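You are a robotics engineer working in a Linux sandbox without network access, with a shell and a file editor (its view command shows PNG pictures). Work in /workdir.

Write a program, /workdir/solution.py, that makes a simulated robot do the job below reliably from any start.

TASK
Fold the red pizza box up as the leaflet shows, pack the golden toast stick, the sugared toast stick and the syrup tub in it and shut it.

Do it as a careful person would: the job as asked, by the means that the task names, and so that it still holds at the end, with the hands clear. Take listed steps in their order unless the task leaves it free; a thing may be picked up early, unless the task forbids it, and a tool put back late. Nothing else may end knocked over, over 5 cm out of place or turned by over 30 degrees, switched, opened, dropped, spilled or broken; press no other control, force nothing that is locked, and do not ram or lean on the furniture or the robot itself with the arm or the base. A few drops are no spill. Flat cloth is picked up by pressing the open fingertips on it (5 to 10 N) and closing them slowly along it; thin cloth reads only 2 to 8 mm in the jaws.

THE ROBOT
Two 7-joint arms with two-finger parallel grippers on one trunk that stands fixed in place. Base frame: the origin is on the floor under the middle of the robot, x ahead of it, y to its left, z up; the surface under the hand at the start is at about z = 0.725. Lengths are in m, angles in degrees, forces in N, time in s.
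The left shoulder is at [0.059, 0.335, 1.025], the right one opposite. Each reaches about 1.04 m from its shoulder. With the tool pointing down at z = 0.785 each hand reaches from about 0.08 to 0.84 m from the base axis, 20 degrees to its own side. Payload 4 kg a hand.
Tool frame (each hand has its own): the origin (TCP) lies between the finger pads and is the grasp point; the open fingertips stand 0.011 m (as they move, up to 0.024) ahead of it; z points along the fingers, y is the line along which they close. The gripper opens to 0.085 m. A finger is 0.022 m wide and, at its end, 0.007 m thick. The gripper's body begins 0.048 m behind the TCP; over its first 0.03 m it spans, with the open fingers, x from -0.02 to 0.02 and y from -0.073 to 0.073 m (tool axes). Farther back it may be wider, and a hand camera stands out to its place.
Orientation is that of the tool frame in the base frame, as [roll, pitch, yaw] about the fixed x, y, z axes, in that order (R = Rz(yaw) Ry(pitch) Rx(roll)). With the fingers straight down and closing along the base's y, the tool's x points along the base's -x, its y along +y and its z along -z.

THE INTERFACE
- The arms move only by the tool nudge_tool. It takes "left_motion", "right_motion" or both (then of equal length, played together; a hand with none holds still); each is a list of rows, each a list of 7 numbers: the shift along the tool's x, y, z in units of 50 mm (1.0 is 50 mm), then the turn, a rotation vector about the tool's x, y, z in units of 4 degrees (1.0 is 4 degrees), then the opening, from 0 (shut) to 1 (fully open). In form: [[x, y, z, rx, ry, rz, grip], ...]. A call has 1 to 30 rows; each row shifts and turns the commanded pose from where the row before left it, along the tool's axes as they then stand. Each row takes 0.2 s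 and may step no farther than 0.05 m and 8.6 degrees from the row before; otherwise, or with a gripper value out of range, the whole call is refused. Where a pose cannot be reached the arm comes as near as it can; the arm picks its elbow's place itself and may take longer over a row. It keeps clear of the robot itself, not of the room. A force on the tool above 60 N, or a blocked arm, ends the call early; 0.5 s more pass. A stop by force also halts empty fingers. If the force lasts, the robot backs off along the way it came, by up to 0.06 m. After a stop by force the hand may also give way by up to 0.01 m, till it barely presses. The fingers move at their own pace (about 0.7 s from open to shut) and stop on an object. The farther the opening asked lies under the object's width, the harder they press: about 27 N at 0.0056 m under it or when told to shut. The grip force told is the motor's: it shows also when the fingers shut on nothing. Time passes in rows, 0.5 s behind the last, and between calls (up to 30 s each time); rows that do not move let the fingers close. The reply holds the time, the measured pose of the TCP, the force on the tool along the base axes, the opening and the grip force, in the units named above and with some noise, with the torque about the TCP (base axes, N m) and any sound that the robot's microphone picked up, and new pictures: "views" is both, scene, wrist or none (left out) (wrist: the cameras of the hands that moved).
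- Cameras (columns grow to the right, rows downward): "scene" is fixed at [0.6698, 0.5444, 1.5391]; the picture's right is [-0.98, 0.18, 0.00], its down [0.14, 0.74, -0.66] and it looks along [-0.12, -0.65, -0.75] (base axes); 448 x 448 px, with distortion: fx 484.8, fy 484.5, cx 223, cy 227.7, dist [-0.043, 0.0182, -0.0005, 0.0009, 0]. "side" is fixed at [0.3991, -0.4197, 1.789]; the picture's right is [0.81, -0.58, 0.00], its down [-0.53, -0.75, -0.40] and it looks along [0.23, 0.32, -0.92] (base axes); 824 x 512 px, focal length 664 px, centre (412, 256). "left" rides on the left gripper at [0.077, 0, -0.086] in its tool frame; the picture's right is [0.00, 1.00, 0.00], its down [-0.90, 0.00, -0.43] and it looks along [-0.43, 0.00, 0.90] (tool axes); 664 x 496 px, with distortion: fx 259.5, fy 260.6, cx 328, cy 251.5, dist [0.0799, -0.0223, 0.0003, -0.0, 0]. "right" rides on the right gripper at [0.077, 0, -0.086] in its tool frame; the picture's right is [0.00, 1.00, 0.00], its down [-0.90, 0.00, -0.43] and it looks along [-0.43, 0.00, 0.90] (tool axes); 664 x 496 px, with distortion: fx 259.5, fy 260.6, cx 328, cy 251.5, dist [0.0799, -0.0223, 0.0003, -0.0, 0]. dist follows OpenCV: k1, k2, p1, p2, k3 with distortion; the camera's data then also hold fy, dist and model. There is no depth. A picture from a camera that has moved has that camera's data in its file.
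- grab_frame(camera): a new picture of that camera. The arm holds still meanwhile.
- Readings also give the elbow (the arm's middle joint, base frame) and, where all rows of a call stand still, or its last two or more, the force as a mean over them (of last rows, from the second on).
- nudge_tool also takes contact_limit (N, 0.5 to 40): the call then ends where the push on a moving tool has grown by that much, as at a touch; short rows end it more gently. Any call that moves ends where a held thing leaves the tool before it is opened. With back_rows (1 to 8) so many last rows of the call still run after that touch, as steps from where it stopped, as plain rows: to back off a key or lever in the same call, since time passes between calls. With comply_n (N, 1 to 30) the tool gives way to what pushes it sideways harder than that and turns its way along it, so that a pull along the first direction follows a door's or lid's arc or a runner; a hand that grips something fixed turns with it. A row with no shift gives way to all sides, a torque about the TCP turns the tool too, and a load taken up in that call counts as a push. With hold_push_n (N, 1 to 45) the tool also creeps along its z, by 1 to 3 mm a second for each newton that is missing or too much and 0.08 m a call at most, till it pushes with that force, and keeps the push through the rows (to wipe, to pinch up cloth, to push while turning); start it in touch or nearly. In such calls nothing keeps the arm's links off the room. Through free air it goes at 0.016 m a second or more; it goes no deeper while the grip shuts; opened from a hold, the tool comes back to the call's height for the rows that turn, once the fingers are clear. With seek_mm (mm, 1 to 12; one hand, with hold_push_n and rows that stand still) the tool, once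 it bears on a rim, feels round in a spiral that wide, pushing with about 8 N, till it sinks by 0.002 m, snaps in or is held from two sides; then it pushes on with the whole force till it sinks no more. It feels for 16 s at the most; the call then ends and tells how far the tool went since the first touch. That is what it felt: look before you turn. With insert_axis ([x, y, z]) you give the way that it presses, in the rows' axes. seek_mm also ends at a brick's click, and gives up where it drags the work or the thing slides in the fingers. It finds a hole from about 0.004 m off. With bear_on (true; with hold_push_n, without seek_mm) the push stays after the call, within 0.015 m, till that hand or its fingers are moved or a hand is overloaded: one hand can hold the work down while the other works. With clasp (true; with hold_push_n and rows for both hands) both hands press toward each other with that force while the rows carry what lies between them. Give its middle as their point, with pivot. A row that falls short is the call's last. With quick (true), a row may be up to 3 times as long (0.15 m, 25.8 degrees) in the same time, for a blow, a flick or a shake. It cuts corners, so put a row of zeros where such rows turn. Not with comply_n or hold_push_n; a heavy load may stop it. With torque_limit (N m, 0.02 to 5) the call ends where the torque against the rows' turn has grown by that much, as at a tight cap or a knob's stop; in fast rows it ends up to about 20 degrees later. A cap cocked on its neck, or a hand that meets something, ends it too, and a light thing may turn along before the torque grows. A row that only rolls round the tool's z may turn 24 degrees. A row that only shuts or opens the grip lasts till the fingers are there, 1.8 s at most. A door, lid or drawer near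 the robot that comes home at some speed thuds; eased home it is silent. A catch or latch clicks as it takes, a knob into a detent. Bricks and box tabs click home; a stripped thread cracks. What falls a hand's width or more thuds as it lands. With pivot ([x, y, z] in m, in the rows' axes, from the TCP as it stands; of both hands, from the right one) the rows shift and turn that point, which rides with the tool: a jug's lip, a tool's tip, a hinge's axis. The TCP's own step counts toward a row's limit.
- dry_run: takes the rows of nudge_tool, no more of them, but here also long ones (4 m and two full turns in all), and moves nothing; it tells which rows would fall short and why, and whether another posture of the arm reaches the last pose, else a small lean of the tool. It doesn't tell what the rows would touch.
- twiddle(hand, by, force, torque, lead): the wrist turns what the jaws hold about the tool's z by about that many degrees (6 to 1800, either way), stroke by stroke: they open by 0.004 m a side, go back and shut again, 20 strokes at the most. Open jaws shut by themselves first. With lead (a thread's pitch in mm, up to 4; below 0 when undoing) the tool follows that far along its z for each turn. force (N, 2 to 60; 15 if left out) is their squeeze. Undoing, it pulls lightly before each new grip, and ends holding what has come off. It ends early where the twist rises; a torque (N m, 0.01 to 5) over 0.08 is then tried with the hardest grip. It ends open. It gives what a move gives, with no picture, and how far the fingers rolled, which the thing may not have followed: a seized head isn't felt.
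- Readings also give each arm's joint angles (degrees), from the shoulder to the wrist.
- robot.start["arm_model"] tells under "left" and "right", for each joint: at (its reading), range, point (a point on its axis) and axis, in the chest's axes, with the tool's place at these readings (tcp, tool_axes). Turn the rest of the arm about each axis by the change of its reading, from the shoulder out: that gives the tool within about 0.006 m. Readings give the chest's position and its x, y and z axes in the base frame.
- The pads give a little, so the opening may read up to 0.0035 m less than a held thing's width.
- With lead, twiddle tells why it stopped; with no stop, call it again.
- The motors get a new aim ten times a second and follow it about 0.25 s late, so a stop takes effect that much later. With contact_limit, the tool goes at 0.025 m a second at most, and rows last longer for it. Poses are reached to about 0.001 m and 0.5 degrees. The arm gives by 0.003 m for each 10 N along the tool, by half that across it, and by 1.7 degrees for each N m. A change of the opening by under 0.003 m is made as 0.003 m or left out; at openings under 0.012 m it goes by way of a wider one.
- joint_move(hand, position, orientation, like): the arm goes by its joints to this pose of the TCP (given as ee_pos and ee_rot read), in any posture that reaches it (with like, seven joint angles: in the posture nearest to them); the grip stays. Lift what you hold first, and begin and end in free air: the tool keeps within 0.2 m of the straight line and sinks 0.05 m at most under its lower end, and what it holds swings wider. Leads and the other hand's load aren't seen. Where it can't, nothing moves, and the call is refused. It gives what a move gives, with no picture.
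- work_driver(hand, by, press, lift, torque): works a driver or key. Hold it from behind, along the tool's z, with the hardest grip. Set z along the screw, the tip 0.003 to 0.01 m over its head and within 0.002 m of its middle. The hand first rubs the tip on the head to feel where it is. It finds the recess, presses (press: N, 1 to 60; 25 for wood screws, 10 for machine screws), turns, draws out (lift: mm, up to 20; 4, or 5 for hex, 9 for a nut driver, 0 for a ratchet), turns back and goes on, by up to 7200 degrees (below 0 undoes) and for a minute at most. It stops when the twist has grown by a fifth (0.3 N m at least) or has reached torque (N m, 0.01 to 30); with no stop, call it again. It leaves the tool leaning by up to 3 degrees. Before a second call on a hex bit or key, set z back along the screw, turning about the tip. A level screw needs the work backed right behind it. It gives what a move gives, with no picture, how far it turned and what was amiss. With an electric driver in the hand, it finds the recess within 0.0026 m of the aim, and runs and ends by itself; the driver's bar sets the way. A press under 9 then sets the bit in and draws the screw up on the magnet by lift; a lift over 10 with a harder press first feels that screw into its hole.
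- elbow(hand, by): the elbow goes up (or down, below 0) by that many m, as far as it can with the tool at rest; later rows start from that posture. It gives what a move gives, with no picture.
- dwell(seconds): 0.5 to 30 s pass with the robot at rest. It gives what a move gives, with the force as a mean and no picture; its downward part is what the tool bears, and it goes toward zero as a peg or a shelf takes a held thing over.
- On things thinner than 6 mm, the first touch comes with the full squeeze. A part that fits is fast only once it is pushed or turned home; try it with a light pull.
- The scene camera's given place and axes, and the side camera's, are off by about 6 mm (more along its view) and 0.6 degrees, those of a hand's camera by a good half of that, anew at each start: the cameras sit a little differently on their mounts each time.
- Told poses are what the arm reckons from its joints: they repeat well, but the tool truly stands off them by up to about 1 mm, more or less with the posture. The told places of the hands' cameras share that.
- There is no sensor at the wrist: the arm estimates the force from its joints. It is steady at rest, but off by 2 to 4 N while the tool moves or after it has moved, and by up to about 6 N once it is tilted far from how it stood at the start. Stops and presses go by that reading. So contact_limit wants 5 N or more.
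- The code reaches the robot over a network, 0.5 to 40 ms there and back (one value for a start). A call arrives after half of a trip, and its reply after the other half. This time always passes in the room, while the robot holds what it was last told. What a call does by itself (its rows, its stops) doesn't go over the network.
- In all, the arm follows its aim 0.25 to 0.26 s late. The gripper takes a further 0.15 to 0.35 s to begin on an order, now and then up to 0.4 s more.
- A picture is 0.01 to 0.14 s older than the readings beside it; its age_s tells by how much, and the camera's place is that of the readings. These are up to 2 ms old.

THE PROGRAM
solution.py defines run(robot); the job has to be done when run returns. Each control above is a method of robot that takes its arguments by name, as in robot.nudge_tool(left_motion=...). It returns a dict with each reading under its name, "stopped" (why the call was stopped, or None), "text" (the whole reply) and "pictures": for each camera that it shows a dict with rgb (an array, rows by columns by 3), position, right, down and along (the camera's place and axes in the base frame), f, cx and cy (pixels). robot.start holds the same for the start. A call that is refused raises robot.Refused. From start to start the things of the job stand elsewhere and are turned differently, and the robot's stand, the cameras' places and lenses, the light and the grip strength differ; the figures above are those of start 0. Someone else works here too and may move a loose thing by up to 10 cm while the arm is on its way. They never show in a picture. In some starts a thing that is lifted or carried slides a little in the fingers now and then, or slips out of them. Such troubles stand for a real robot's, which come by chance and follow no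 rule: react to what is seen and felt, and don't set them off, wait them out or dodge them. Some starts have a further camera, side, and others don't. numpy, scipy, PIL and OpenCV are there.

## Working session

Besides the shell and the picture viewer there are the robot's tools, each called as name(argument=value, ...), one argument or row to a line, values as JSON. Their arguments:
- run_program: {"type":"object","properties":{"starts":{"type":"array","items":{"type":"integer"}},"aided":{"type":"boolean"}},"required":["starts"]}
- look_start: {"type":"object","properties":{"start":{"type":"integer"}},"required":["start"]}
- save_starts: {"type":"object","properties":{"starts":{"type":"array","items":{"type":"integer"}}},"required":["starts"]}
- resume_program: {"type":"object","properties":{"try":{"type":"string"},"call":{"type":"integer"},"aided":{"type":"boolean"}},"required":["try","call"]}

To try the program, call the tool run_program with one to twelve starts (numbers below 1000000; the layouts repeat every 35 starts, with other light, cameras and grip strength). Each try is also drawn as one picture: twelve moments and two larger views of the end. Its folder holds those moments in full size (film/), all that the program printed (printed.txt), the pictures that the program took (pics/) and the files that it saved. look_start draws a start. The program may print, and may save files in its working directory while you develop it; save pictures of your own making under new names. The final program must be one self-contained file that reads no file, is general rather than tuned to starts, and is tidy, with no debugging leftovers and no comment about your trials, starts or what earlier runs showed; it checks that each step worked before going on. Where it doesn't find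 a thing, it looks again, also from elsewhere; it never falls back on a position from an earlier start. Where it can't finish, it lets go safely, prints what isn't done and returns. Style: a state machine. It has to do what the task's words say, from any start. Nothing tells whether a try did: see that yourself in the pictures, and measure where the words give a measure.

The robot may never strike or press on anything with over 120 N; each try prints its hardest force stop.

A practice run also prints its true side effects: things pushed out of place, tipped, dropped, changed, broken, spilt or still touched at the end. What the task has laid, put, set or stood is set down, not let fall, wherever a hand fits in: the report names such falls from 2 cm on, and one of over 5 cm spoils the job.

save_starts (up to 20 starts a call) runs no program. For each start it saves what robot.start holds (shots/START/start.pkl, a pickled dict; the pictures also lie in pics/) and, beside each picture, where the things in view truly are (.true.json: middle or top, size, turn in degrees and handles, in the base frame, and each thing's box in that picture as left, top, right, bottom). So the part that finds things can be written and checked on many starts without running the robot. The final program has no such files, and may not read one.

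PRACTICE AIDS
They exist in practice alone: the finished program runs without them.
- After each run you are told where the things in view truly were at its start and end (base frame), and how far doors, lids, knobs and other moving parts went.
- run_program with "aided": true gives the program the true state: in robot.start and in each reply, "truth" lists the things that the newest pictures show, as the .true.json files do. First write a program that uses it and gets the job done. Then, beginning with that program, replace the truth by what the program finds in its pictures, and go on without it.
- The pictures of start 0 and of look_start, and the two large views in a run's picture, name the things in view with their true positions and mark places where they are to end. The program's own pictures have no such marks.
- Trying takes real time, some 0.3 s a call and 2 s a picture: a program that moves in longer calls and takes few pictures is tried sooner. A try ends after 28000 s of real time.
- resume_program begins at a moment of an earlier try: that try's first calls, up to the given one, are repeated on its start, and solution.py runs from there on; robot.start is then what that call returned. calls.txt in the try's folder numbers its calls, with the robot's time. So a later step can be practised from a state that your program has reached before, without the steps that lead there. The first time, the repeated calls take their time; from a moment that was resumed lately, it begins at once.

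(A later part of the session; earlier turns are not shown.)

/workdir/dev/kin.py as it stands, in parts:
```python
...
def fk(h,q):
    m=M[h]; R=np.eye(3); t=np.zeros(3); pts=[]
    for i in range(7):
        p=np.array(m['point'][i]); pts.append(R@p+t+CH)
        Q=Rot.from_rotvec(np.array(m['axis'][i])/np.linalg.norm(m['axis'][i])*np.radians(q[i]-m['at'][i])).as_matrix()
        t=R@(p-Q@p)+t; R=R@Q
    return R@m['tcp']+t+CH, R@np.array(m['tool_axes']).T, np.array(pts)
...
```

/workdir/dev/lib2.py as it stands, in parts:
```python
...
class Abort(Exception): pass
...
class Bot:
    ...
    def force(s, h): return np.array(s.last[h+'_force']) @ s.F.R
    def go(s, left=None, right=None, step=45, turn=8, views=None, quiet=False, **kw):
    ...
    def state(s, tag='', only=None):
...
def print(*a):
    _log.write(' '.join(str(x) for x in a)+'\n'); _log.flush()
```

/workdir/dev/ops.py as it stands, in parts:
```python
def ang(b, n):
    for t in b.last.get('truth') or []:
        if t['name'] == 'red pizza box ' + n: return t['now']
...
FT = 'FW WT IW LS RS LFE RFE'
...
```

```bash
cd /workdir; cat dev/ops.py; echo -------; cat dev/e11.py; echo ------; cat dev/e10.py; echo -----; cat dev/gap.py; cat dev/log.sh; cat dev/sheet.py
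```

```text
def ang(b, n):
    for t in b.last.get('truth') or []:
        if t['name'] == 'red pizza box ' + n: return t['now']
OTHER = {'left': 'right', 'right': 'left'}

def edge(H, r, z, lean=0):
    """Shut fingers, camera outward, their inward side at r from the hinge."""
    return H.pose((r, 0, z), 0, lean, 0, 0, (-11, 0, 0))

def push_of(b, h, H): return (np.array(b.last[h+'_force']) @ H.R)[0]

def pry(b, h, H, w, top=50, tag=None):
    o = OTHER[h]; rest = b.cmd[o]
    P = lambda r, z: edge(H, r, z)
    b.go(**{h: [P(w+8, z) for z in (30, 8, 4, 1, -1.5)]}, quiet=True)
    r = w - 12
    brace = rest.but(H.R[:, 0]*np.clip(0.75*(9 + push_of(b, o, H)), 0, 12))
    for _ in range(3):
        b.go(**{h: [P(r, -1)], o: [brace]}, step=5)
        f = push_of(b, h, H)
        if f > 13.5: break
        r -= (15.5 - f)*0.9
    shift = H.into(b.F.out(b.tip(h, (-11, 0, 0))))[0] + 2 - w
    H = H.sub(shift, 0, 0); r -= shift
    print('    shift', round(shift, 1), 'r', round(r, 1))
    b.go(**{h: [P(r*cosd(a), r*sind(a)) for a in np.linspace(0, top, 9)]}); b.state('pried', tag)
    t = H.into(b.F.out(b.tip(h, (-11, 0, 0))))
    shift = t[0] - np.sqrt((w-2)**2 - t[2]**2); print('    shift', round(shift, 1))
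    H = H.sub(shift, 0, 0)
    b.go(**{h: [P(w+7, r*sind(top)-4)], o: [rest]}, step=10, quiet=True); b.state('sprung', tag)
    return H

def overfold(b, h, H, w, A, tag=None, dbg=False):
    P = lambda r, z: edge(H, r, z)
    def arc(a):
        if a <= 90: return P((w-5)*cosd(a)+1.5*sind(a), w*sind(a)-13)
        return edge(H, (w-13)*cosd(a)+1.5*sind(a), 1.5+(w-13)*sind(a)-1.5*cosd(a), np.interp(a, [100, 150], [0, 8]))
    b.go(**{h: [P(w+5, 3), P(w-3, 3)]}, step=20, quiet=True)
    b.go(**{h: [arc(a) for a in np.linspace(20, A, 14)]}); b.state(A, tag)
    b.r.dwell(seconds=4)
    b.go(**{h: [b.cmd[h]]}); b.state('waited', tag)
    b.go(**{h: [arc(a) for a in np.linspace(A, 85, 5)]+[P(12, w-12), P(14, 80)]}, quiet=True); b.state('released', tag)

def ear(b, h, s, t, cam=180, E=155, lean=0, toward=0):
    F = b.F
    P = lambda x, y, z: F.pose((x*s, y*t, z), cam, lean, toward)
    def at(e, z=14, r=42):
        d = np.array([-sind(e), cosd(e)]); n = np.array([cosd(e), sind(e)])
        return P(*(np.array([79, 78.5]) + r*d + (1.5 + 11*abs(n[0]) + 6.5*abs(n[1]))*n), z)
    b.go(**{h: [P(118, 80, 85), P(118, 80, 14)]}, quiet=True)
    b.go(**{h: [at(e, r=35) for e in (-45, -30)]+[at(e) for e in np.arange(-15, E+1, 10)]}); b.state('ear', 'LS RS LFE RFE LBE RBE')
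    b.r.dwell(seconds=3)
    b.go(**{h: [at(e) for e in np.arange(E, 69, -15)]+[at(60), at(60, 85)]}, quiet=True); b.state('released', 'LS RS LFE RFE LBE RBE')

def hold(b, h, x, y, cam, lean, toward, z=-13, g=0):
    b.go(**{h: [b.F.pose((x, y, k), cam, lean, toward, g) for k in (75, 16, 11, 7, 3, -3, z)]})

def up(b, h, dz=80):
    b.go(**{h: [b.cmd[h].but((0, 0, 12)), b.cmd[h].but((0, 0, dz))]}, quiet=True)

def side(b, s, dbg=False):
    F = b.F
    H = F.sub(76.5*s, 5, 90-90*s)
    b.go(left=[F.pose((0, -170, 110), -90, 30, -90)], quiet=True)
    b.go(right=[edge(H, 59, 90)], quiet=True)
    hold(b, 'left', -45*s, -10, -90, 30, -90)
    tag = 'LS LFE LBE' if s < 0 else 'RS RFE RBE'
    H = pry(b, 'right', H, 51, tag=tag)
    H = b.true_frame().sub(76.5*s, 5, 90-90*s)
    overfold(b, 'right', H, 51, 152, tag, dbg=dbg)
    up(b, 'left')

def carry(b, goal, s=-1):
    F = b.F
    P = lambda F, z, g: F.pose((80*s, 15, z), -90, g=g)
    b.go(right=[P(F, 80, 0.6), P(F, 25, 0.6), P(F, 25, 0), P(F, 25, 0)]); b.state('gripped', 'LS')
    b.go(right=[P(goal, 25, 0)], step=25, turn=5); b.state('carried', 'LS')
    b.go(right=[P(goal, 25, 0.6), P(goal, 25, 0.6), P(goal, 90, 0.6)]); b.state('let go', 'LS')

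FT = 'FW WT IW LS RS LFE RFE'
def raise_front(b, dbg=False):
    F = b.F
    H = F.sub(0, -137, -90)
    b.go(left=[edge(H, 59, 90)], quiet=True)
    hold(b, 'right', 0, 30, 90, 20, 90, -10)
    H = pry(b, 'left', H, 51, top=60, tag=FT)
    H = F.sub(0, -81.5, -90)
    P = lambda r, z: edge(H, r, z)
    b.go(left=[P(113, 3), P(103, 3)], step=20, quiet=True)
    def arc(a): return P(np.interp(a, [10, 70, 105], [99, 98, 90])*cosd(a), np.interp(a, [10, 70, 105], [104, 102, 100])*sind(a)-12)
    if dbg:
        for a in np.arange(15, 106, 15): b.go(left=[arc(a-7.5), arc(a)]); b.state(a, FT)
    else: b.go(left=[arc(a) for a in np.arange(7.5, 106, 7.5)]); b.state('up', FT)
    b.go(left=[arc(90), arc(75), P(70, 90), P(75, 130)], quiet=True); b.state('released', FT)

def roll(b, goal, x=42):
    F = b.F; g = 0.5
    def inner(y, z, lean, g=g, side=0): return F.pose((x, y, z), 0, np.hypot(lean, side), np.degrees(np.arctan2(-lean, side)), g, (0, -g*42.5, 0))
    def on(f, u, r=36):
        a = np.array([f, f+u/4, f+u]); l = np.array([51.5, 7, r])
        return -81.5 - l@cosd(a) - 1.5*sind(a[2]), 1.5 + l@sind(a) - 1.5*cosd(a[2])
    b.go(left=[inner(-185, 130, 20), inner(-185, 70, 20)], quiet=True)
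    path = [inner(*on(f, u), 20) for f, u in ((45, 35), (60, 35), (75, 35), (90, 40), (92, 55), (92, 70), (92, 85))]
    b.go(left=path); b.state('over', FT)
    for y, z, lean in ((-42, 51, 18), (-45, 41, 15), (-50, 32, 11), (-57, 25, 6), (-65, 20, 2)):
        w = (y + 84)/cosd(lean)
        b.go(left=[inner(y, z, lean, w/85, 15*(1-lean/18))]*2); b.state('', FT)
    P = lambda z, g: F.pose((x, -78, z), 0, 15, 0, g)
    b.go(left=[P(17, 0)]*6); b.state('pinched', FT)
    Q = lambda z, y=-76: F.pose((-52, y, z), 90, 22, 160)
    up(b, 'right', 70)
    b.go(right=[Q(80, 0), Q(80), Q(66)], step=30)
    for z in (60, 52, 44, 38, 34):
        b.go(right=[Q(z)], step=4); b.state(z, FT)
        if b.force('right')[2] > 28: break
    b.go(left=[P(17, .17)]*4); b.state('eased', FT)
    b.go(left=[P(17, 0)]*4); b.state('pinched', FT)
    b.go(right=[Q(70), Q(100, 30)]); b.state('lifted', FT)
    if ang(b, 'wall top') < 72: raise Abort()
    F = goal; b.go(left=[P(18, 0)], step=25, turn=5); b.state('carried', FT)
    b.go(left=[P(18, .4)]*3+[P(100, .4)]); b.state('free', FT)

def wing(b, s, A=168):
    F = b.F
    H = F.sub(71.5*s, 205, 90-90*s)
    cam = 90+90*s; to = -90 if s > 0 else -65
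    b.go(left=[F.pose((0, 60, 130), cam, 30, to)], quiet=True)
    b.go(right=[edge(H, 52, 110)], quiet=True)
    hold(b, 'left', -40*s, 192, cam, 30, to, -20)
    tag = 'LLW RLW L BW LF'
    H = pry(b, 'right', H, 43.5, tag=tag)
    H = b.true_frame().sub(71.5*s, 205, 90-90*s)
    overfold(b, 'right', H, 43.5, A, tag)
    up(b, 'left')

def flap(b, A=100):
    F = b.F
    H = F.sub(0, 286, 90)
    b.go(left=[F.pose((0, 100, 130), 180, 30, -75)], quiet=True)
    b.go(right=[edge(H, 52, 110)], quiet=True)
    hold(b, 'left', 0, 170, 180, 30, -75, -20)
    tag = 'LLW RLW L BW LF'
    H = pry(b, 'right', H, 42, tag=tag)
    H = b.true_frame().sub(0, 286, 90)
    overfold(b, 'right', H, 42, A, tag)
    up(b, 'left')


LT = 'BW L LF LLW RLW WT'
def raise_back(b):
    F = b.F
    P = lambda y, z, l=20: F.pose((0, y, z), 90, l, 90, 0, (-11, 0, 0))
    b.go(left=[F.pose((0, 10, 130), 180, 30, -90)], right=[P(325, 100)], quiet=True)
    hold(b, 'left', 0, 10, 180, 30, -90, -8)
    b.go(right=[P(318, 12), P(291, 12)], step=25); b.state('touch', LT)
    def arc(a): return P(81.5 + np.interp(a, [0, 20, 50], [209.5, 199, 190])*cosd(a) + np.interp(a, [0, 40], [0, 4])*sind(a), 12*max(0, 1-a/20) + np.interp(a, [0, 20, 50], [170, 160, 180])*sind(a))
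    for a in ((5, 10), (15, 20), (30, 40), (50, 60, 70), (80, 90, 98)):
        b.go(right=[arc(k) for k in a], step=25); b.state(a[-1], LT)
    b.r.dwell(seconds=3)
    b.go(right=[arc(k) for k in (90, 75, 60, 45)]+[P(240, 150), P(240, 220)]); b.state('released', LT)
    up(b, 'left', 120)

def shut(b):
    F = b.F; lam = 32
    U = lambda y, z, l=lam: F.pose((0, y, z), 180, l, 90, 1, (0, -46, 0))
    S = lambda y, z, l: F.pose((0, y, z), -90, l, -90, 0, (-11, 0, 0))
    b.go(left=[S(-95, 110, 35), S(-95, 42, 35), S(-84, 42, 35)], right=[U(235, 220), U(225, 135)], step=30); b.state('ready', LT)
    for aa in ((55, 65, 75), (85, 92)):
        b.go(right=[U(81.5+180*cosd(a)+14*sind(a), 180*sind(a)-14*cosd(a)) for a in aa], step=25); b.state(aa[-1], LT)
    def on(e, r, l=lam): return U(81.5-r*cosd(e)+np.interp(e, [30, 90], [2, 8])*sind(e), 53+r*sind(e)+2*cosd(e), l)
    for e, r in ((85, 100), (75, 72), (62, 66), (50, 67), (42, 68), (34, 69), (27, 70), (20, 71)):
        b.go(right=[on(e, r)], step=12); b.state(e, LT)
    b.go(left=[S(-115, 45, 35), S(-112, 66, 0)], step=25); b.state('front', LT)
    for y, z in ((-98, 66), (-90, 62), (-82, 59), (-74, 58), (-68, 58)):
        b.go(left=[S(y, z, 0)]); b.state(y, LT)
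    for e in (15, 10, 6):
        b.go(right=[on(e, 76, lam-(20-e)*.8)]); b.state(e, LT)
    b.go(left=[S(-110, 62, 0)]); b.state('away', LT)
    for e in (0, -5):
        b.go(right=[on(e, 76, 18)]); b.state(e, LT)
    b.r.dwell(seconds=4)
    b.go(right=[b.cmd['right'].but(F.R @ (0, 10, 30)), b.cmd['right'].but(F.R @ (0, 30, 130))], step=10); b.state('free', LT)
    b.r.dwell(seconds=10)
    b.snap('right'); b.state()
-------
def main(robot):
    b = Bot(robot); F = b.true_frame(); b.state()
    b.go(left=[F.pose((0, -200, 150), 180, 30, -90)], right=[F.pose((0, 100, 130), 90)], quiet=True)
    b.go(right=[F.pose((0, -77, z), 90) for z in (90, 62, 58)], quiet=True)
    for z in (50, 44, 38, 34):
        b.go(right=[F.pose((0, -77, z), 90)], step=4); b.state(z, 'WT IW FW')
        if 'click' in b.last['text']: break
    up(b, 'right', 90)
    b.go(right=[F.pose((0, 250, 130), 90)], quiet=True)
    b.true_frame()
    raise_back(b)
    b.snap('scene'); b.state(); b.true_frame()
    shut(b)
------
def main(robot):
    b = Bot(robot); F = b.true_frame(); b.state()
    b.go(left=[F.pose((0,-250,220), -90)], right=[F.pose((-100,30,200), -90, g=.5)])
    b.snap('right')
    side(b, -1)
    b.true_frame()
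    b.go(left=[F.pose((0,-150,150), -90, 30, -90)], quiet=True)
    carry(b, Frame(510, -180, 180))
    b.true_frame(); b.snap('right')
    side(b, 1)
    F = b.true_frame()
    b.go(left=[F.pose((0, -30, 90), -90, 30, -90)], right=[F.pose((120, 122, 100), 180)], quiet=True)
    hold(b, 'left', 0, -30, -90, 30, -90, -4)
    ear(b, 'right', 1, 1); ear(b, 'right', -1, 1)
    b.snap('right')
    up(b, 'left', 100)
    F = b.true_frame()
    b.go(left=[F.pose((0, -160, 130), -90, 10, -90), F.pose((120, -122, 100), 180)], right=[F.pose((0, 100, 120), 90, 20, 90)], quiet=True)
    hold(b, 'right', 0, 30, 90, 20, 90, -4)
    ear(b, 'left', 1, -1); nudge(b, 'left', 1); ear(b, 'left', -1, -1, lean=12, toward=-70); nudge(b, 'left', -1, lean=12, toward=-90)
    b.snap('left'); b.state()
    up(b, 'right', 100)
    b.true_frame()
    raise_front(b)
    b.true_frame()
    print('ROLL')
    roll(b, True)
    b.snap('left'); b.state()
    up(b, 'right', 100)
-----
import itertools
from scipy.spatial import cKDTree
def boxes(g):
    w=g*42.5; t=tipz(g); k=63+10*g
    B=[(-11,11,w,w+7,t-12,t),(-11,11,w,w+14,t-40,t-12),(-19,19,w+3,w+24,t-55,t-36),(-19,19,10,(w+24+k)/2,-45,t-50),(-19,19,10,k,-72,-42)]
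    B+= [(a,b,-d,-c,e,f) for a,b,c,d,e,f in B]
    B+=[(-20,20,-38,38,-80,-48),(-40,40,-40,40,-260,-80),(-50,50,-50,50,-350,-260),(-60,-35,-23,23,-125,-85),(60,100,-20,20,-118,-82),(35,85,-46,46,-165,-128)]
    return B
def cloud(g,step=6):
    P=[]
    for a,b,c,d,e,f in boxes(g):
        ax=[np.linspace(u,v,max(2,int((v-u)/step)+2)) for u,v in((a,b),(c,d),(e,f))]
        G=np.array(list(itertools.product(*ax)))
        on=(G[:,0]==a)|(G[:,0]==b)|(G[:,1]==c)|(G[:,1]==d)|(G[:,2]==e)|(G[:,2]==f)
        G=G[on]
        if (a,b,c,d) in((-40,40,-40,40),(-50,50,-50,50)): G[:,:2]*=(b/np.maximum(np.hypot(G[:,0],G[:,1]),b))[:,None]
        P.append(G)
    return np.vstack(P)

_C = {}
def _cl(g):
    g = round(g*10)/10
    if g not in _C: P = cloud(g, 7); _C[g] = (P, cKDTree(P))
    return _C[g]
def gap(a, b):
    if np.linalg.norm(a.p - b.p) > 330: return 99, None, None
    A, T = _cl(a.g); B, _ = _cl(b.g)
    d, i = T.query((B @ b.R.T + b.p - a.p) @ a.R, distance_upper_bound=60); j = d.argmin()
    return (round(d[j]), A[i[j]].round(), B[j].round()) if np.isfinite(d[j]) else (60, None, None)
#!/bin/bash
cat $(ls -d /workdir/runs/* | tail -1)/log.txt | sed 's/; the commanded pose \(now lies\|is now\).*//; s/box \[/[/; s/, 0.72.\]/]/; s/tilt 0//; s/  */ /g; s/\[ /[/g' | if [ "$1" = q ]; then cat; else sed 's/ q \[.*//'; fi | cut -c1-220
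import sys,glob,cv2,numpy as np,os
# usage: sheet.py pattern [cols] [width] [run]
run=sys.argv[4] if len(sys.argv)>4 else sorted(glob.glob('/workdir/runs/*'))[-1]
fs=[]
for pat in sys.argv[1].split(','): fs+=sorted(glob.glob(f'{run}/{pat}'))
fs=[f for f in fs if f.endswith('.png') and not os.path.basename(f).startswith('000_')]
cols=int(sys.argv[2]) if len(sys.argv)>2 else 3; w=int(sys.argv[3]) if len(sys.argv)>3 else 600; h=w*3//4
ims=[]
for f in fs:
    im=cv2.imread(f); k=min(w/im.shape[1],h/im.shape[0]); im=cv2.resize(im,None,fx=k,fy=k,interpolation=cv2.INTER_AREA if k<1 else cv2.INTER_CUBIC)
    c=np.zeros((h,w,3),np.uint8); c[:im.shape[0],:im.shape[1]]=im[:h,:w]
    cv2.putText(c,os.path.basename(f)[:-4],(5,18),0,0.55,(255,255,0),2); ims.append(c)
while len(ims)%cols: ims.append(np.zeros((h,w,3),np.uint8))
cv2.imwrite('/workdir/tmp/a.jpg',np.vstack([np.hstack(ims[i:i+cols]) for i in range(0,len(ims),cols)]),[1,90])
print(run,len(fs))
```

resume_program(
  try="runs/035_start26",
  call=138,
  aided=true,
)

```text
start 26: the program ran to its end; ended at 321 s after 11 calls; force stops 0; side effects: toast box flap is still touched; toast box inner is still touched; picture: runs/036_start26/film.png
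truly, at the start (base frame, m): red pizza box middle [0.563, -0.149, 0.726], turned -177.0 degrees; golden toast stick middle [0.529, 0.118, 0.743], turned -84.0 degrees; red pizza box inside top [0.563, -0.151, 0.728], turned -177.0 degrees; sugared toast stick middle [0.589, 0.12, 0.743], turned -93.0 degrees; syrup tub middle [0.654, 0.122, 0.747], turned -88.0 degrees; purple straw middle [0.62, 0.3, 0.8], turned 0.0 degrees; yellow straw middle [0.67, 0.3, 0.8], turned 0.0 degrees; red pizza box back wall middle [0.567, -0.257, 0.726], turned to -0.0 degrees (shut 90.0, open 0.0); red pizza box left back ear middle [0.669, -0.252, 0.726], turned to 0.0 degrees (shut 90.0, open 0.0); green straw middle [0.72, 0.3, 0.8], turned 0.0 degrees; red pizza box lid middle [0.572, -0.358, 0.726], turned to 0.0 degrees (shut 90.0, open 0.0); red pizza box right back ear middle [0.465, -0.261, 0.726], turned to 0.0 degrees (shut 90.0, open 0.0); purple straw cap middle [0.605, 0.37, 0.735], turned -90.0 degrees; straw holder middle [0.67, 0.3, 0.741], turned 0.0 degrees; red pizza box left lid wing middle [0.664, -0.358, 0.726], turned to 0.0 degrees (shut 90.0, open 0.0); red pizza box left side middle [0.665, -0.145, 0.726], turned to -0.0 degrees (shut 90.0, open 0.0)
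truly, at the end (base frame, m): red pizza box middle [0.509, -0.156, 0.726], turned -180.0 degrees; golden toast stick middle [0.529, 0.118, 0.743], turned -84.0 degrees; red pizza box inside top [0.509, -0.157, 0.728], turned -180.0 degrees; sugared toast stick middle [0.589, 0.12, 0.743], turned -93.0 degrees; syrup tub middle [0.654, 0.122, 0.747], turned -88.0 degrees; red pizza box lid flap middle [0.51, -0.449, 0.75], turned to 65.9 degrees (shut 90.0, open 0.0); red pizza box left side middle [0.586, -0.155, 0.752], turned to 90.3 degrees (shut 90.0, open 0.0); red pizza box right side middle [0.433, -0.156, 0.752], turned to 90.2 degrees (shut 90.0, open 0.0); red pizza box right front ear middle [0.46, -0.089, 0.752], turned to 112.6 degrees (shut 90.0, open 0.0); red pizza box right back ear middle [0.462, -0.233, 0.752], turned to 91.3 degrees (shut 90.0, open 0.0); red pizza box left back ear middle [0.558, -0.236, 0.752], turned to 84.8 degrees (shut 90.0, open 0.0); red pizza box inner wall middle [0.509, -0.071, 0.777], turned to 89.5 degrees (shut 90.0, open 0.0); red pizza box front wall middle [0.509, -0.06, 0.748], turned to 56.3 degrees (shut 90.0, open 0.0); red pizza box lid middle [0.51, -0.365, 0.729], turned to 1.2 degrees (shut 90.0, open 0.0); red pizza box back wall middle [0.51, -0.263, 0.727], turned to 0.3 degrees (shut 90.0, open 0.0); red pizza box wall top middle [0.509, -0.046, 0.772], turned to 32.3 degrees (shut 90.0, open 0.0)
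truly, parts that move: red pizza box back wall turns from 90 (shut) to 0 (open) degrees: -0 at the start, -1.5 to 0.3 on the way, 0.3 at the end; red pizza box left back ear turns from 90 (shut) to 0 (open) degrees: 0 at the start, 0 to 85 on the way, 84.8 at the end; red pizza box lid turns from 90 (shut) to 0 (open) degrees: 0 at the start, -0.5 to 1.2 on the way, 1.2 at the end; red pizza box right back ear turns from 90 (shut) to 0 (open) degrees: 0 at the start, 0 to 91.5 on the way, 91.3 at the end; red pizza box left lid wing turns from 90 (shut) to 0 (open) degrees: 0 at the start, 0 to 161.2 on the way, 93.9 at the end; red pizza box left side turns from 90 (shut) to 0 (open) degrees: -0 at the start, -0 to 90.3 on the way, 90.3 at the end; red pizza box right side turns from 90 (shut) to 0 (open) degrees: 83.2 at the start, 82.9 to 90.2 on the way, 90.2 at the end; red pizza box inner wall turns from 90 (shut) to 0 (open) degrees: 22.1 at the start, 22.1 to 123.2 on the way, 89.5 at the end
```

```bash
cd /workdir; dev/log.sh
```

```text
 [0.509, -0.155] -180.0 LF=55 BW=-0 L=0 RLW=96 RBE=91 LLW=94 RS=88 LS=88 WT=70 IW=109 FW=90 RFE=90
[3] r tip [-0.7 -77.6 55.9] err [-0.7 -0.6 5.9] 0.2 F [0.2 0.8 9.5] w 0.0
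 50 [0.509, -0.155] -180.0 WT=70 IW=109 FW=90
[4] r tip [-0.8 -77.8 55.6] err [-0.7 -0.8 11.6] 0.2 F [3.4 2.5 20.6] w 0.0
 44 [0.509, -0.155] -180.0 WT=70 IW=109 FW=90
[5] r tip [-0.8 -79.9 55.6] err [-0.7 -2.8 17.6] 0.4 F [6.5 3.5 30.9] w 0.0
 38 [0.51, -0.155] -180.0 tilt 2 WT=70 IW=108 FW=90
[6] r tip [-1. -80.3 55.5] err [-0.8 -3.1 21.5] 0.6 F [6.7 3.4 37.1] w 0.0
 34 [0.51, -0.155, 0.73] -180.0 tilt 2 WT=70 IW=108 FW=90
[10] l tip [-2.5 13.8 14. ] err [-2. 4.6 22.4] 2.6 F [3.7 0.1 34.9] w 0.0
 !! ['the right forearm leant on something, up to 32 N']
[21.9, 60.2, -30.1, 80.2, 8.8, 25.7, -41.6] [-26.3, 49.7, 3.5, 93.4, -26.6, 50.3, -41.7]
ABORT
```

View /workdir/runs/036_start26/film.png

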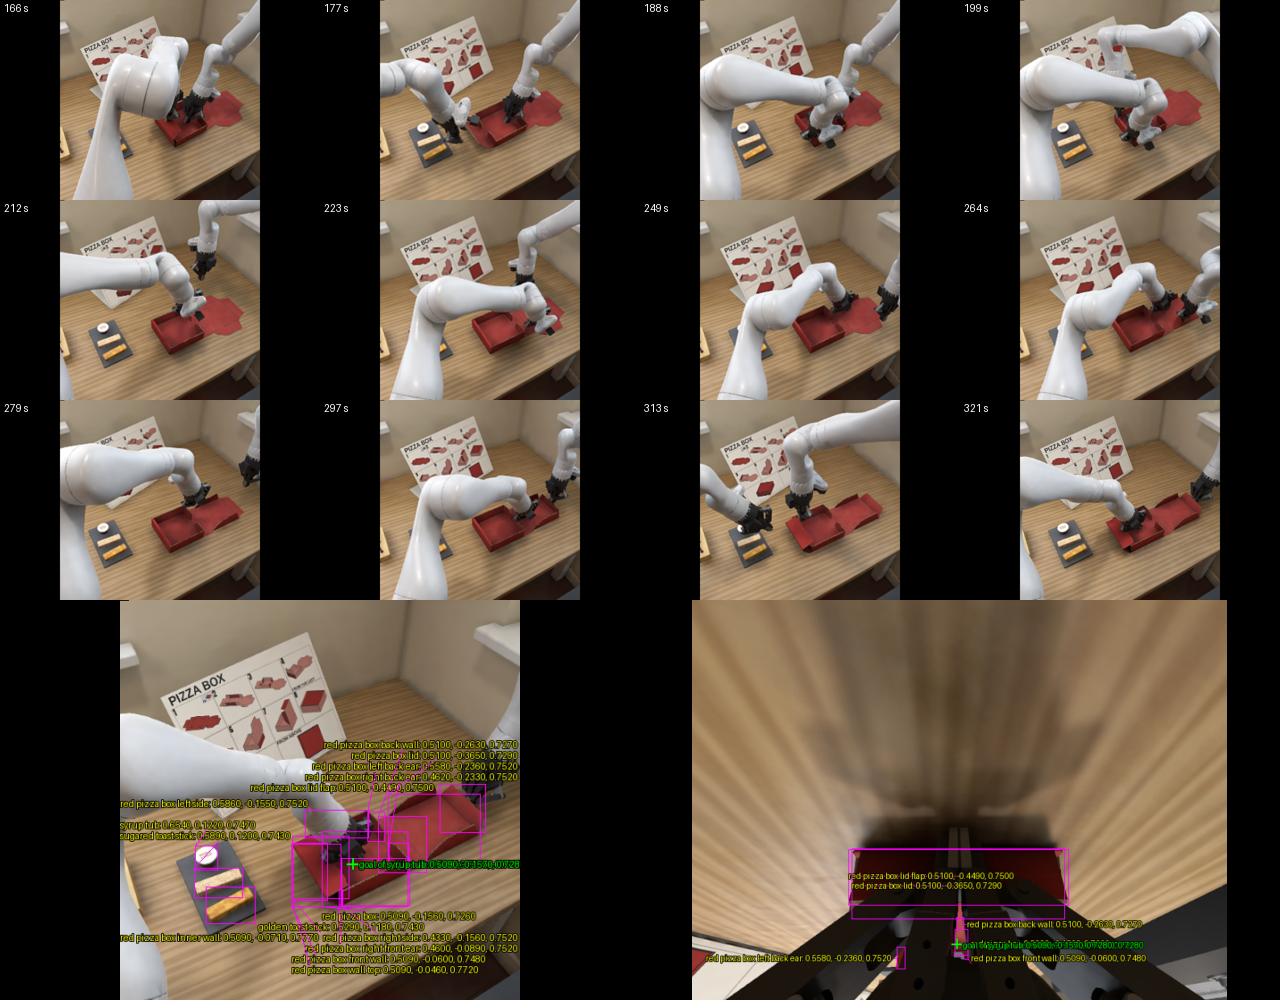

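```bash
cd /workdir; cat dev/kin.py; cat dev/cam.py; cat dev/clear.py | head -60; ls shots/26/pics; tail -5 runs/036_start26/calls.txt | cut -c1-200
```

```text
import numpy as np, pickle
from scipy.spatial.transform import Rotation as Rot
from scipy.optimize import least_squares
M=pickle.load(open('/workdir/shots/0/start.pkl','rb'))['arm_model']
CH=np.array([0,0,1.0248])
def Rz(a): return Rot.from_euler('z', a, degrees=True).as_matrix()
def Ry(a): return Rot.from_euler('y', a, degrees=True).as_matrix()
DOWN=np.diag([-1.,1,-1])
def ori(cam, lean=0, toward=0): return Rz(toward) @ Ry(lean) @ Rz(-toward) @ Rz(cam - 180) @ DOWN
def fk(h,q):
    m=M[h]; R=np.eye(3); t=np.zeros(3); pts=[]
    for i in range(7):
        p=np.array(m['point'][i]); pts.append(R@p+t+CH)
        Q=Rot.from_rotvec(np.array(m['axis'][i])/np.linalg.norm(m['axis'][i])*np.radians(q[i]-m['at'][i])).as_matrix()
        t=R@(p-Q@p)+t; R=R@Q
    return R@m['tcp']+t+CH, R@np.array(m['tool_axes']).T, np.array(pts)
def ik(h,p,R,q3=-30,q0=None):
    lo,hi=np.array(M[h]['range']).T
    best=None
    for s7 in (-120,0,120):
        x0=np.array([0,50,q3,80,10,60,s7],float) if q0 is None else np.array(q0,float)
        def res(q):
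            a,A,_=fk(h,q); return np.r_[(a-p)*1000,Rot.from_matrix(A@R.T).as_rotvec()*300,(q[2]-q3)*0.02]
        r=least_squares(res,np.clip(x0,lo+1,hi-1),bounds=(lo,hi),max_nfev=60)
        if best is None or r.cost<best.cost: best=r
        if r.cost<0.3: break
    return best.x,np.linalg.norm(best.fun[:6]),fk(h,best.x)[2]
import numpy as np, cv2, pickle
def K(p): return np.array([[p['f'],0,p['cx']],[0,p.get('fy',p['f']),p['cy']],[0,0,1.]])
def RC(p): return np.array([p['right'],p['down'],p['along']],float)
def ray(p,uv):
    uv=np.array(uv,float).reshape(-1,1,2)
    n=cv2.undistortPoints(uv,K(p),np.array(p.get('dist',np.zeros(5)),float)).reshape(-1,2)
    return np.c_[n,np.ones(len(n))]@RC(p)
def onz(p,uv,z):
    d=ray(p,uv); o=np.array(p['position']); return o+d*((z-o[2])/d[:,2])[:,None]
def proj(p,P):
    c=(np.array(P,float).reshape(-1,3)-p['position'])@RC(p).T
    x,y=c[:,0]/c[:,2],c[:,1]/c[:,2]; k1,k2,p1,p2,k3=p.get('dist',np.zeros(5)); r=x*x+y*y
    g=1+k1*r+k2*r*r+k3*r**3
    return np.c_[p['f']*(x*g+2*p1*x*y+p2*(r+2*x*x))+p['cx'],p.get('fy',p['f'])*(y*g+p1*(r+2*y*y)+2*p2*x*y)+p['cy']]
import numpy as np, sys
sys.path.insert(0,'/workdir/dev')
from kin import *
np.set_printoptions(precision=3,suppress=True,linewidth=150)
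def skel(h,q):
    p,R,P=fk(h,q)
    return [P[1],P[3],P[5],p-R[:,2]*0.06,p],P
def segd(a,b,c,d):
    t=np.linspace(0,1,41); A=a+t[:,None]*(b-a); B=c+t[:,None]*(d-c)
    D=np.linalg.norm(A[:,None]-B[None],axis=2); i,j=np.unravel_index(D.argmin(),D.shape); return D[i,j],t[i],t[j],B[j]-A[i]
def report(ql,qr):
    L,PL=skel('left',ql); Rr,PR=skel('right',qr)
    print(np.array(L)); print(np.array(Rr))
    for i,a in enumerate(['upper','fore','hand']):
        for j,c in enumerate(['upper','fore','hand']):
            d,s,t,v=segd(L[i],L[i+1],Rr[j],Rr[j+1])
            if d<0.2: print(a,c,round(d,3),s,t,v/d)
if __name__=='__main__':
    report([36,62,-8,59,7,58,-46],[50,32,23,123,-20,8,-103])
    report([39,61,-8,56,7,63,-49],[-10,44,-21,112,-45,29,-51])
000_left.json
000_left.png
000_left.true.json
000_right.json
000_right.png
000_right.true.json
000_scene.json
000_scene.png
000_scene.true.json
000_side.json
000_side.png
000_side.true.json
145 312.6 s nudge_tool
146 314.7 s nudge_tool
147 316.3 s nudge_tool
148 319.4 s nudge_tool
149 321.1 s nudge_tool
```

```bash
cd /workdir; python dev/sheet.py 'film/11*,film/12*' 2 700; ls runs/036_start26/film
```

```text
/workdir/runs/036_start26 1
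00_166s.png
01_177s.png
02_188s.png
03_199s.png
04_212s.png
05_223s.png
06_249s.png
07_264s.png
08_279s.png
09_297s.png
10_313s.png
11_321s.png
```

```bash
cd /workdir; cat > tmp/t.py <<'E'
import sys; sys.path.insert(0,'dev')
from kin import *; from cam import *
np.set_printoptions(precision=3,suppress=True)
p,R,P=fk('right',[-26.3, 49.7, 3.5, 93.4, -26.6, 50.3, -41.7]); print(p,P)
ims=[]
for s in (26,0,5,13,28,23):
    d=pickle.load(open(f'shots/{s}/start.pkl','rb'))
    ims.append(cv2.resize(d['pictures']['scene']['rgb'][...,::-1],(600,600)))
cv2.imwrite('tmp/a.jpg',np.vstack([np.hstack(ims[:3]),np.hstack(ims[3:])]))
E
python tmp/t.py
```

```text
[ 0.509 -0.466  0.755] [[ 0.06  -0.33   0.896]
 [ 0.058 -0.335  1.025]
 [ 0.199 -0.412  1.161]
 [ 0.345 -0.477  1.297]
 [ 0.455 -0.538  1.13 ]
 [ 0.509 -0.572  1.045]
 [ 0.509 -0.514  0.888]]
```

View /workdir/tmp/a.jpg

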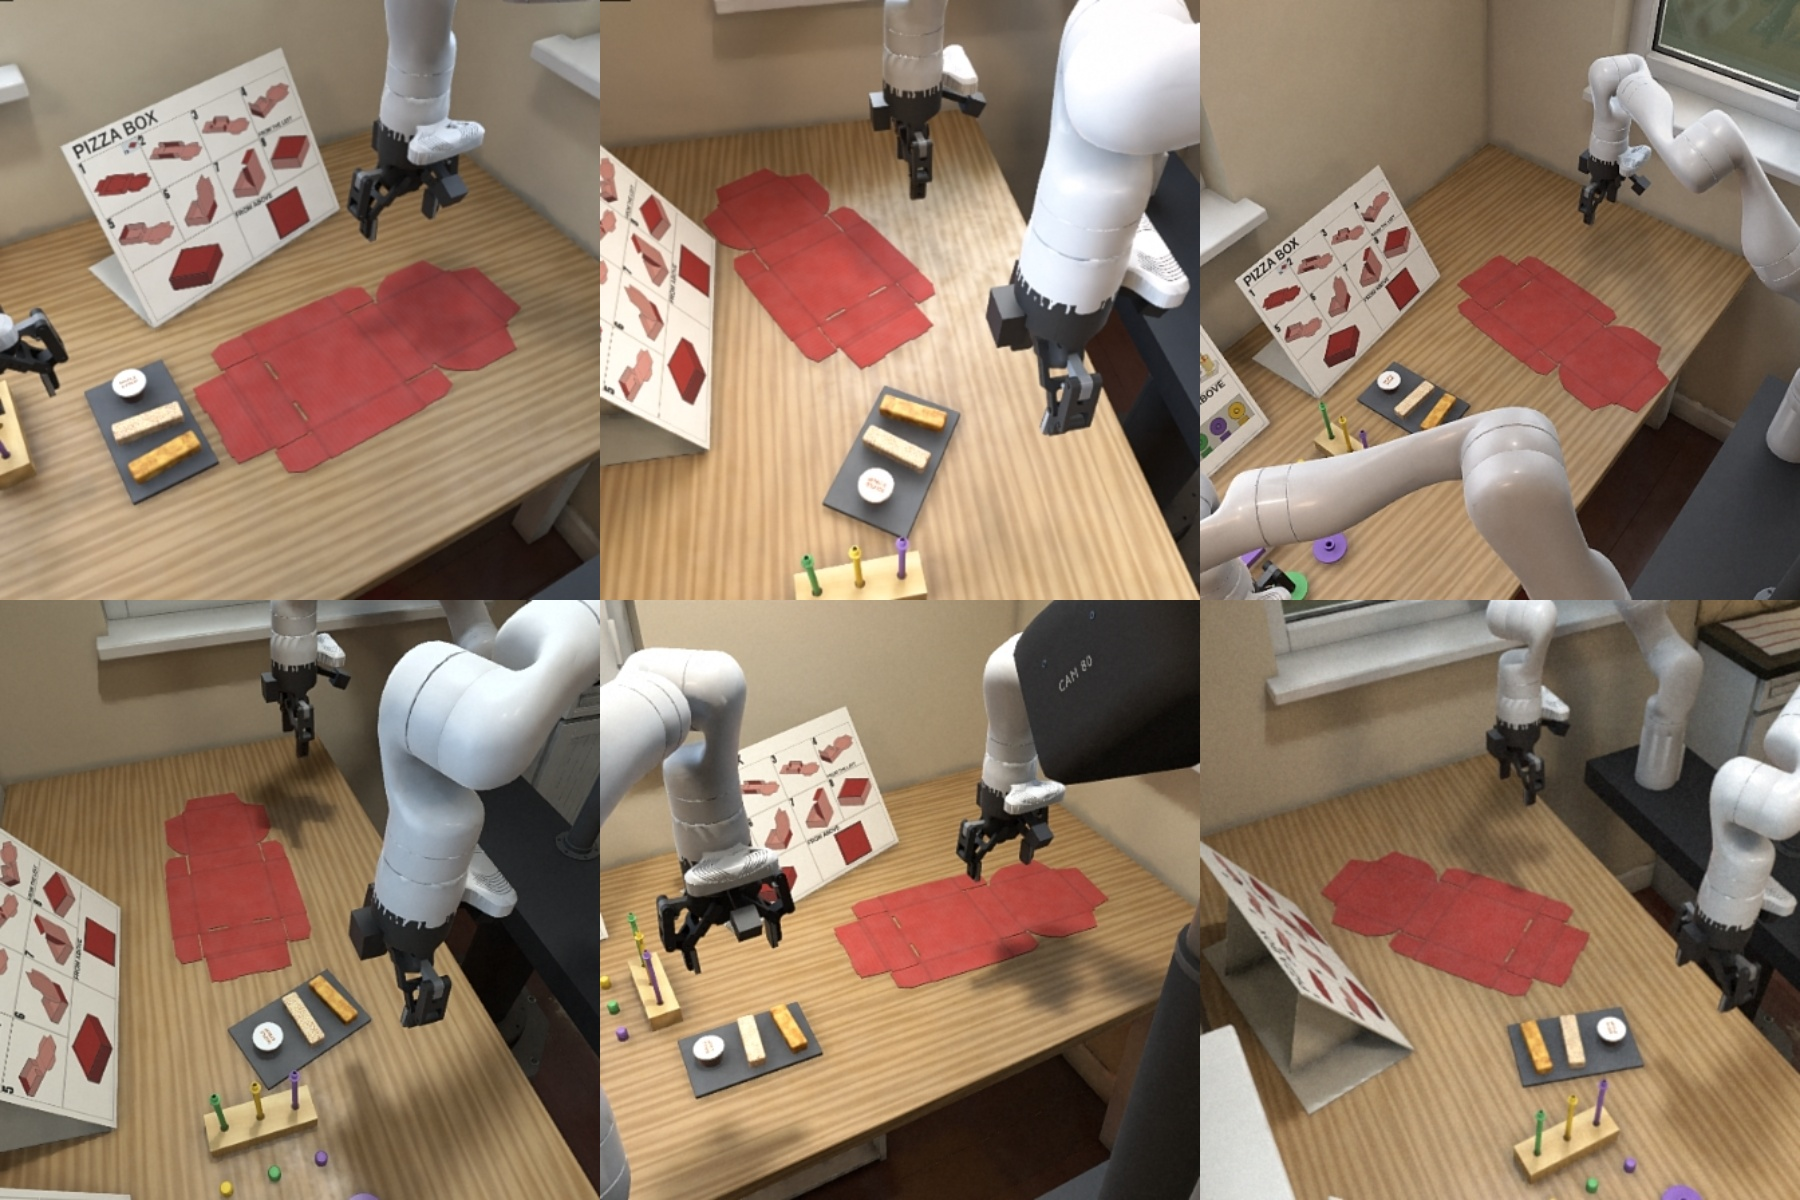

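```bash
cd /workdir; python - <<'E'
s=open('dev/ops.py').read()
a=s.index("    for z in (60, 52, 44, 38, 34):"); b=s.index("    b.go(right=[Q(70), Q(100, 30)])")
s=s[:a]+'''    z = 58; clicks = 0
    def act(tag, **kw):
        nonlocal clicks
        b.go(**kw); b.state(tag, FT); clicks += b.last['text'].count('click')
    for want in (20, 34, 40, 45):
        f = b.force('right')[2]
        if clicks >= 2: break
        z -= max(0, want-f)*0.5 if z < 58 else 12
        act(z, right=[Q(z)], step=4)
        if want > 30 and clicks < 2:
            act('drag', left=[P(k, 0) for k in (13, 9, 5, 1, -3)])
            if clicks < 2: act('ease', left=[P(17, .16)]*3)
            if clicks < 2: act('pinch', left=[P(17, 0)]*3)
    b.go(left=[P(17, 0)]*3)
'''+s[b:]
s=s.replace("if ang(b, 'wall top') < 72: raise Abort()","if clicks < 2: raise Abort()")
open('dev/ops.py','w').write(s)
E
cat dev/e8.py; sed -n 70,76p runs/029_start26/calls.txt; sed -n 70,100p runs/035_start26/calls.txt | tr '\n' ';'; head -50 runs/035_start26/log.txt | cut -c1-160
```

```text
def main(robot):
    b = Bot(robot); F = b.true_frame(); b.state()
    b.go(right=[b.cmd['right'].but((0,0,20))], step=10)
    b.aim['right'] = b.cmd['right'] = b.measured('right')
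    hold(b, 'right', 0, 30, 90, 20, 90, -4)
    roll(b, Frame(500, -150, 180))
    b.true_frame()
    b.go(right=[b.F.pose((0, 230, 150), 90)]); b.snap('right'); b.state()
    wing(b, -1); b.true_frame()
    wing(b, 1); b.true_frame()
    flap(b)
    b.snap('right'); b.state()
70 161.5 s nudge_tool
71 162.6 s nudge_tool
72 165.9 s nudge_tool
73 167.6 s nudge_tool
74 171.1 s nudge_tool
75 171.8 s nudge_tool
76 172.5 s nudge_tool
70 161.5 s nudge_tool;71 162.6 s nudge_tool;72 165.9 s nudge_tool;73 167.6 s nudge_tool;74 168.5 s nudge_tool;75 170.8 s nudge_tool;76 177.3 s nudge_tool;77 179.4 s nudge_tool;78 181.5 s nudge_tool;79 182.4 s nudge_tool;80 183.4 s nudge_tool;81 184.3 s nudge_tool;82 185.2 s nudge_tool;83 186.6 s nudge_tool;84 188.3 s nudge_tool;85 189.6 s nudge_tool;86 191.8 s nudge_tool;87 192.7 s nudge_tool;88 193.6 s nudge_tool;89 194.5 s nudge_tool;90 195.4 s nudge_tool;91 197.1 s nudge_tool;92 198.8 s nudge_tool;93 200.9 s nudge_tool;94 202.6 s nudge_tool;95 204.7 s nudge_tool;96 207.0 s nudge_tool;97 207.0 s grab_frame;98 209.1 s nudge_tool;99 212.2 s nudge_tool;100 215.7 s nudge_tool;     box [0.526, -0.181, 0.726] -177.0 tilt 0 RBE=92 LBE=85 BW=0 LS=82 RS=83 IW=22 RFE=89 WT=1 LFE=87 FW=38 L=-0
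[1] r tip [ 0.6 29.4  7.2] err [  1.2  -0.9 -18.6] 0.5 F [-2.1  1.8  0.7] w 0.0 q [-3, 47, -5, 101, -29, 36, -64]
[2] r tip [ 0.3 30.1  6. ] err [ 0.4  0.1 10.1] 0.2 F [ 3.   2.2 20.2] w 0.0 q [-2, 47, -4, 101, -29, 36, -63]
[5] l tip [ 41.9 -61.2  56.9] err [-0.  -0.2  1.4] 0.1 F [-0.9 -2.4  5.3] w 43.2 q [10, 63, -59, 85, 54, 45, 99]
    over box [0.526, -0.181, 0.726] -177.0 tilt 0 IW=62 RFE=100 WT=18 FW=91 RS=83 LS=82 LFE=99
[6] l tip [ 42.6 -63.   44.3] err [ 0.6 -0.1  0.1] 0.2 F [-1.1  0.2  5. ] w 42.3 q [11, 64, -58, 84, 54, 46, 99]
     box [0.526, -0.181, 0.726] -177.0 tilt 0 RFE=91 WT=18 IW=84 FW=90 RS=83 LS=82 LFE=92
[7] l tip [ 42.3 -64.5  36. ] err [ 0.4 -0.1  0.2] 0.2 F [0.  0.4 3.6] w 40.0 q [15, 63, -54, 84, 56, 47, 96]
     box [0.526, -0.181, 0.726] -177.0 tilt 0 RFE=90 WT=16 IW=101 FW=90 RS=83 LS=82 LFE=90
[8] l tip [ 41.8 -65.1  33.3] err [-0.   1.7  4.6] 0.6 F [-1.3  0.9  8.7] w 37.2 q [19, 61, -51, 84, 58, 49, 92]
     box [0.526, -0.181, 0.726] -177.0 tilt 0 RFE=90 WT=16 IW=108 FW=89 RS=83 LS=82 LFE=90
[9] l tip [ 41.1 -66.2  31.7] err [-0.7  4.1  8.1] 0.5 F [-0.6  3.  15. ] w 35.2 q [24, 60, -47, 82, 60, 52, 88]
     box [0.526, -0.181, 0.726] -177.0 tilt 0 RFE=90 WT=19 IW=111 FW=89 RS=83 LS=83 LFE=90
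[10] l tip [ 41.3 -68.4  28.8] err [-0.6  5.7  9.1] 1.0 F [-0.9  4.5 14. ] w 31.2 q [28, 60, -45, 82, 63, 55, 84]
     box [0.527, -0.181, 0.726] -177.0 tilt 0 RFE=90 WT=25 IW=114 FW=89 RS=84 LS=84 LFE=90
[11] l tip [ 41.4 -72.1  23.9] err [-0.4  5.6  6.8] 0.9 F [-0.9  7.1  9.3] w 23.6 q [31, 60, -43, 82, 64, 57, 82]
    pinched box [0.527, -0.18, 0.726] -177.0 tilt 0 RFE=90 WT=38 IW=116 FW=90 RS=86 LS=86 LFE=90
[13] r tip [-51.1 -75.5  66.7] err [0.7 0.5 0.7] 0.5 F [-0.7 -0.6  1.1] w 0.0 q [18, 62, 4, 50, -15, 87, -99]
[14] r tip [-51.8 -75.5  60.9] err [0.1 0.4 0.9] 0.4 F [-0.8 -0.1  0.7] w 0.0 q [18, 63, 4, 51, -15, 86, -99]
    60 box [0.527, -0.18, 0.727] -177.0 tilt 0 RFE=90 IW=120 WT=59 FW=90 LFE=90 RS=88 LS=88
[15] r tip [-51.8 -75.9  57.3] err [0.1 0.1 5.3] 0.4 F [1.1 1.1 7.7] w 0.0 q [18, 63, 4, 51, -15, 86, -99]
    52 box [0.527, -0.18, 0.727] -177.0 tilt 0 RFE=90 IW=120 WT=60 FW=90 LFE=90 RS=88 LS=88
[16] r tip [-51.9 -76.3  56.8] err [-0.  -0.3 12.8] 0.6 F [ 4.6  2.8 19.9] w 0.0 q [18, 63, 4, 50, -15, 86, -98]
    44 box [0.527, -0.18, 0.727] -177.0 tilt 1 RFE=90 IW=119 WT=60 FW=90 LFE=90 RS=88 LS=88
[17] r tip [-52.  -76.6  56.5] err [-0.1 -0.5 18.5] 0.7 F [ 6.7  3.4 29.5] w 0.0 q [18, 63, 4, 50, -16, 86, -98]
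    38 box [0.527, -0.18, 0.728] -177.0 tilt 1 RFE=90 IW=119 WT=61 FW=90 LFE=90 RS=88 LS=88
[18] l tip [ 42.1 -78.6  16.8] err [ 0.1 -0.6 -0.2] 0.3 F [-1.2 -1.1  2.2] w 14.4 q [30, 60, -43, 82, 64, 56, 82]
    eased box [0.528, -0.18, 0.728] -177.0 tilt 1 RFE=90 IW=108 LFE=90 WT=70 FW=90 RS=88 LS=88
[19] l tip [ 42.1 -79.3  16.4] err [ 0.1 -1.3 -0.6] 0.1 F [-1.4 -3.2  1.9] w 9.6 q [30, 60, -43, 82, 64, 56, 82]
    pinched box [0.529, -0.18, 0.727] -177.0 tilt 0 RFE=90 LFE=90 IW=106 FW=90 WT=75 RS=89 LS=89
[20] r tip [-52.4  30.1 100.9] err [-0.5  0.1  0.9] 0.4 F [-1.5  0.4  1.2] w 0.0 q [10, 57, 6, 54, -13, 89, -90]
    lifted box [0.528, -0.181, 0.727] -177.0 tilt 0 RFE=90 IW=106 FW=90 WT=74 RS=88 LFE=90 LS=88
[21] l tip [  63.1 -113.9   17.6] err [ 0.8 -1.4 -0.4] 0.3 F [-1.6 -0.8  1.6] w 9.2 q [28, 56, -43, 92, 66, 52, 79]
    carried box [0.502, -0.149, 0.727] -180.0 tilt 0 RFE=90 IW=106 FW=90 WT=74 RS=88 LFE=90 LS=88
[22] l tip [  62.7 -113.4   99.6] err [ 0.5 -0.9 -0.3] 0.2 F [-1.8 -0.2  0.4] w 34.4 q [25, 50, -48, 89, 58, 60, 87]
    free box [0.503, -0.149, 0.727] -180.0 tilt 0 WT=72 RFE=90 IW=107 FW=90 LS=88 RS=88 LFE=90
[23] r tip [ -0.7 230.  150.8] err [-0.8 -0.   0.8] 0.4 F [ 0.8  0.9 -0.5] w 0.0 q [0, 28, 10, 99, -6, 54, -78]
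     box [0.503, -0.149, 0.727] -180.0 tilt 0 WT=72 RFE=90 IW=107 FW=90 RS=88 L=0 LS=88 RBE=91 LF=0 LLW=0 RLW=0 LBE=85
[27] l tip [ 39.4 194.5   4.8] err [-0.5  2.1 24.6] 1.1 F [ 2.8 -8.7 30.3] w 0.0 q [38, 71, -45, 66, 69, 33, 81]
[29] l tip [ 39.3 195.4   4.7] err [ 3.9  3.  24.5] 1.1 F [  7.9 -11.6  32.3] w 0.0 q [38, 72, -46, 65, 68, 34, 82]
[29] r tip [-126.2  206.3    4.2] err [-11.4   1.3   5.2] 1.9 F [-17.    2.6   0.1] w 0.0 q [-9, 53, -11, 81, 12, 45, -6]
    shift 2.2 r 29.3
[30] r tip [-114.4  206.4   30.8] err [-10.2   1.4   8.4] 1.7 F [-13.6   0.5   5.7] w 0.0 q [-9, 50, -11, 83, 12, 46, -6]
    pried box [0.504, -0.154, 0.727] -180.0 tilt 0 LLW=45 L=0 RLW=0 BW=-0 LF=0
    shift 1.6
    sprung box [0.504, -0.154, 0.727] -180.0 tilt 0 LLW=19 L=0 RLW=0 BW=-0 LF=0
[33] r tip [-54.4 205.4  11.2] err [-1.5  0.4  3.5] 0.3 F [-2.4 -0.5  3.8] w 0.0 q [-9, 52, -11, 84, 11, 53, -5]
    168 box [0.504, -0.154, 0.727] -180.0 tilt 0 LLW=160 L=0 RLW=0 BW=-0 LF=0
[34] r tip [-54.4 205.5  10.9] err [-1.5  0.5  3.2] 0.3 F [-2.4 -0.3  3.3] w 0.0 q [-9, 52, -11, 84, 11, 53, -5]
    waited box [0.504, -0.154, 0.727] -180.0 tilt 0 LLW=161 L=0 RLW=0 BW=-0 LF=0
```

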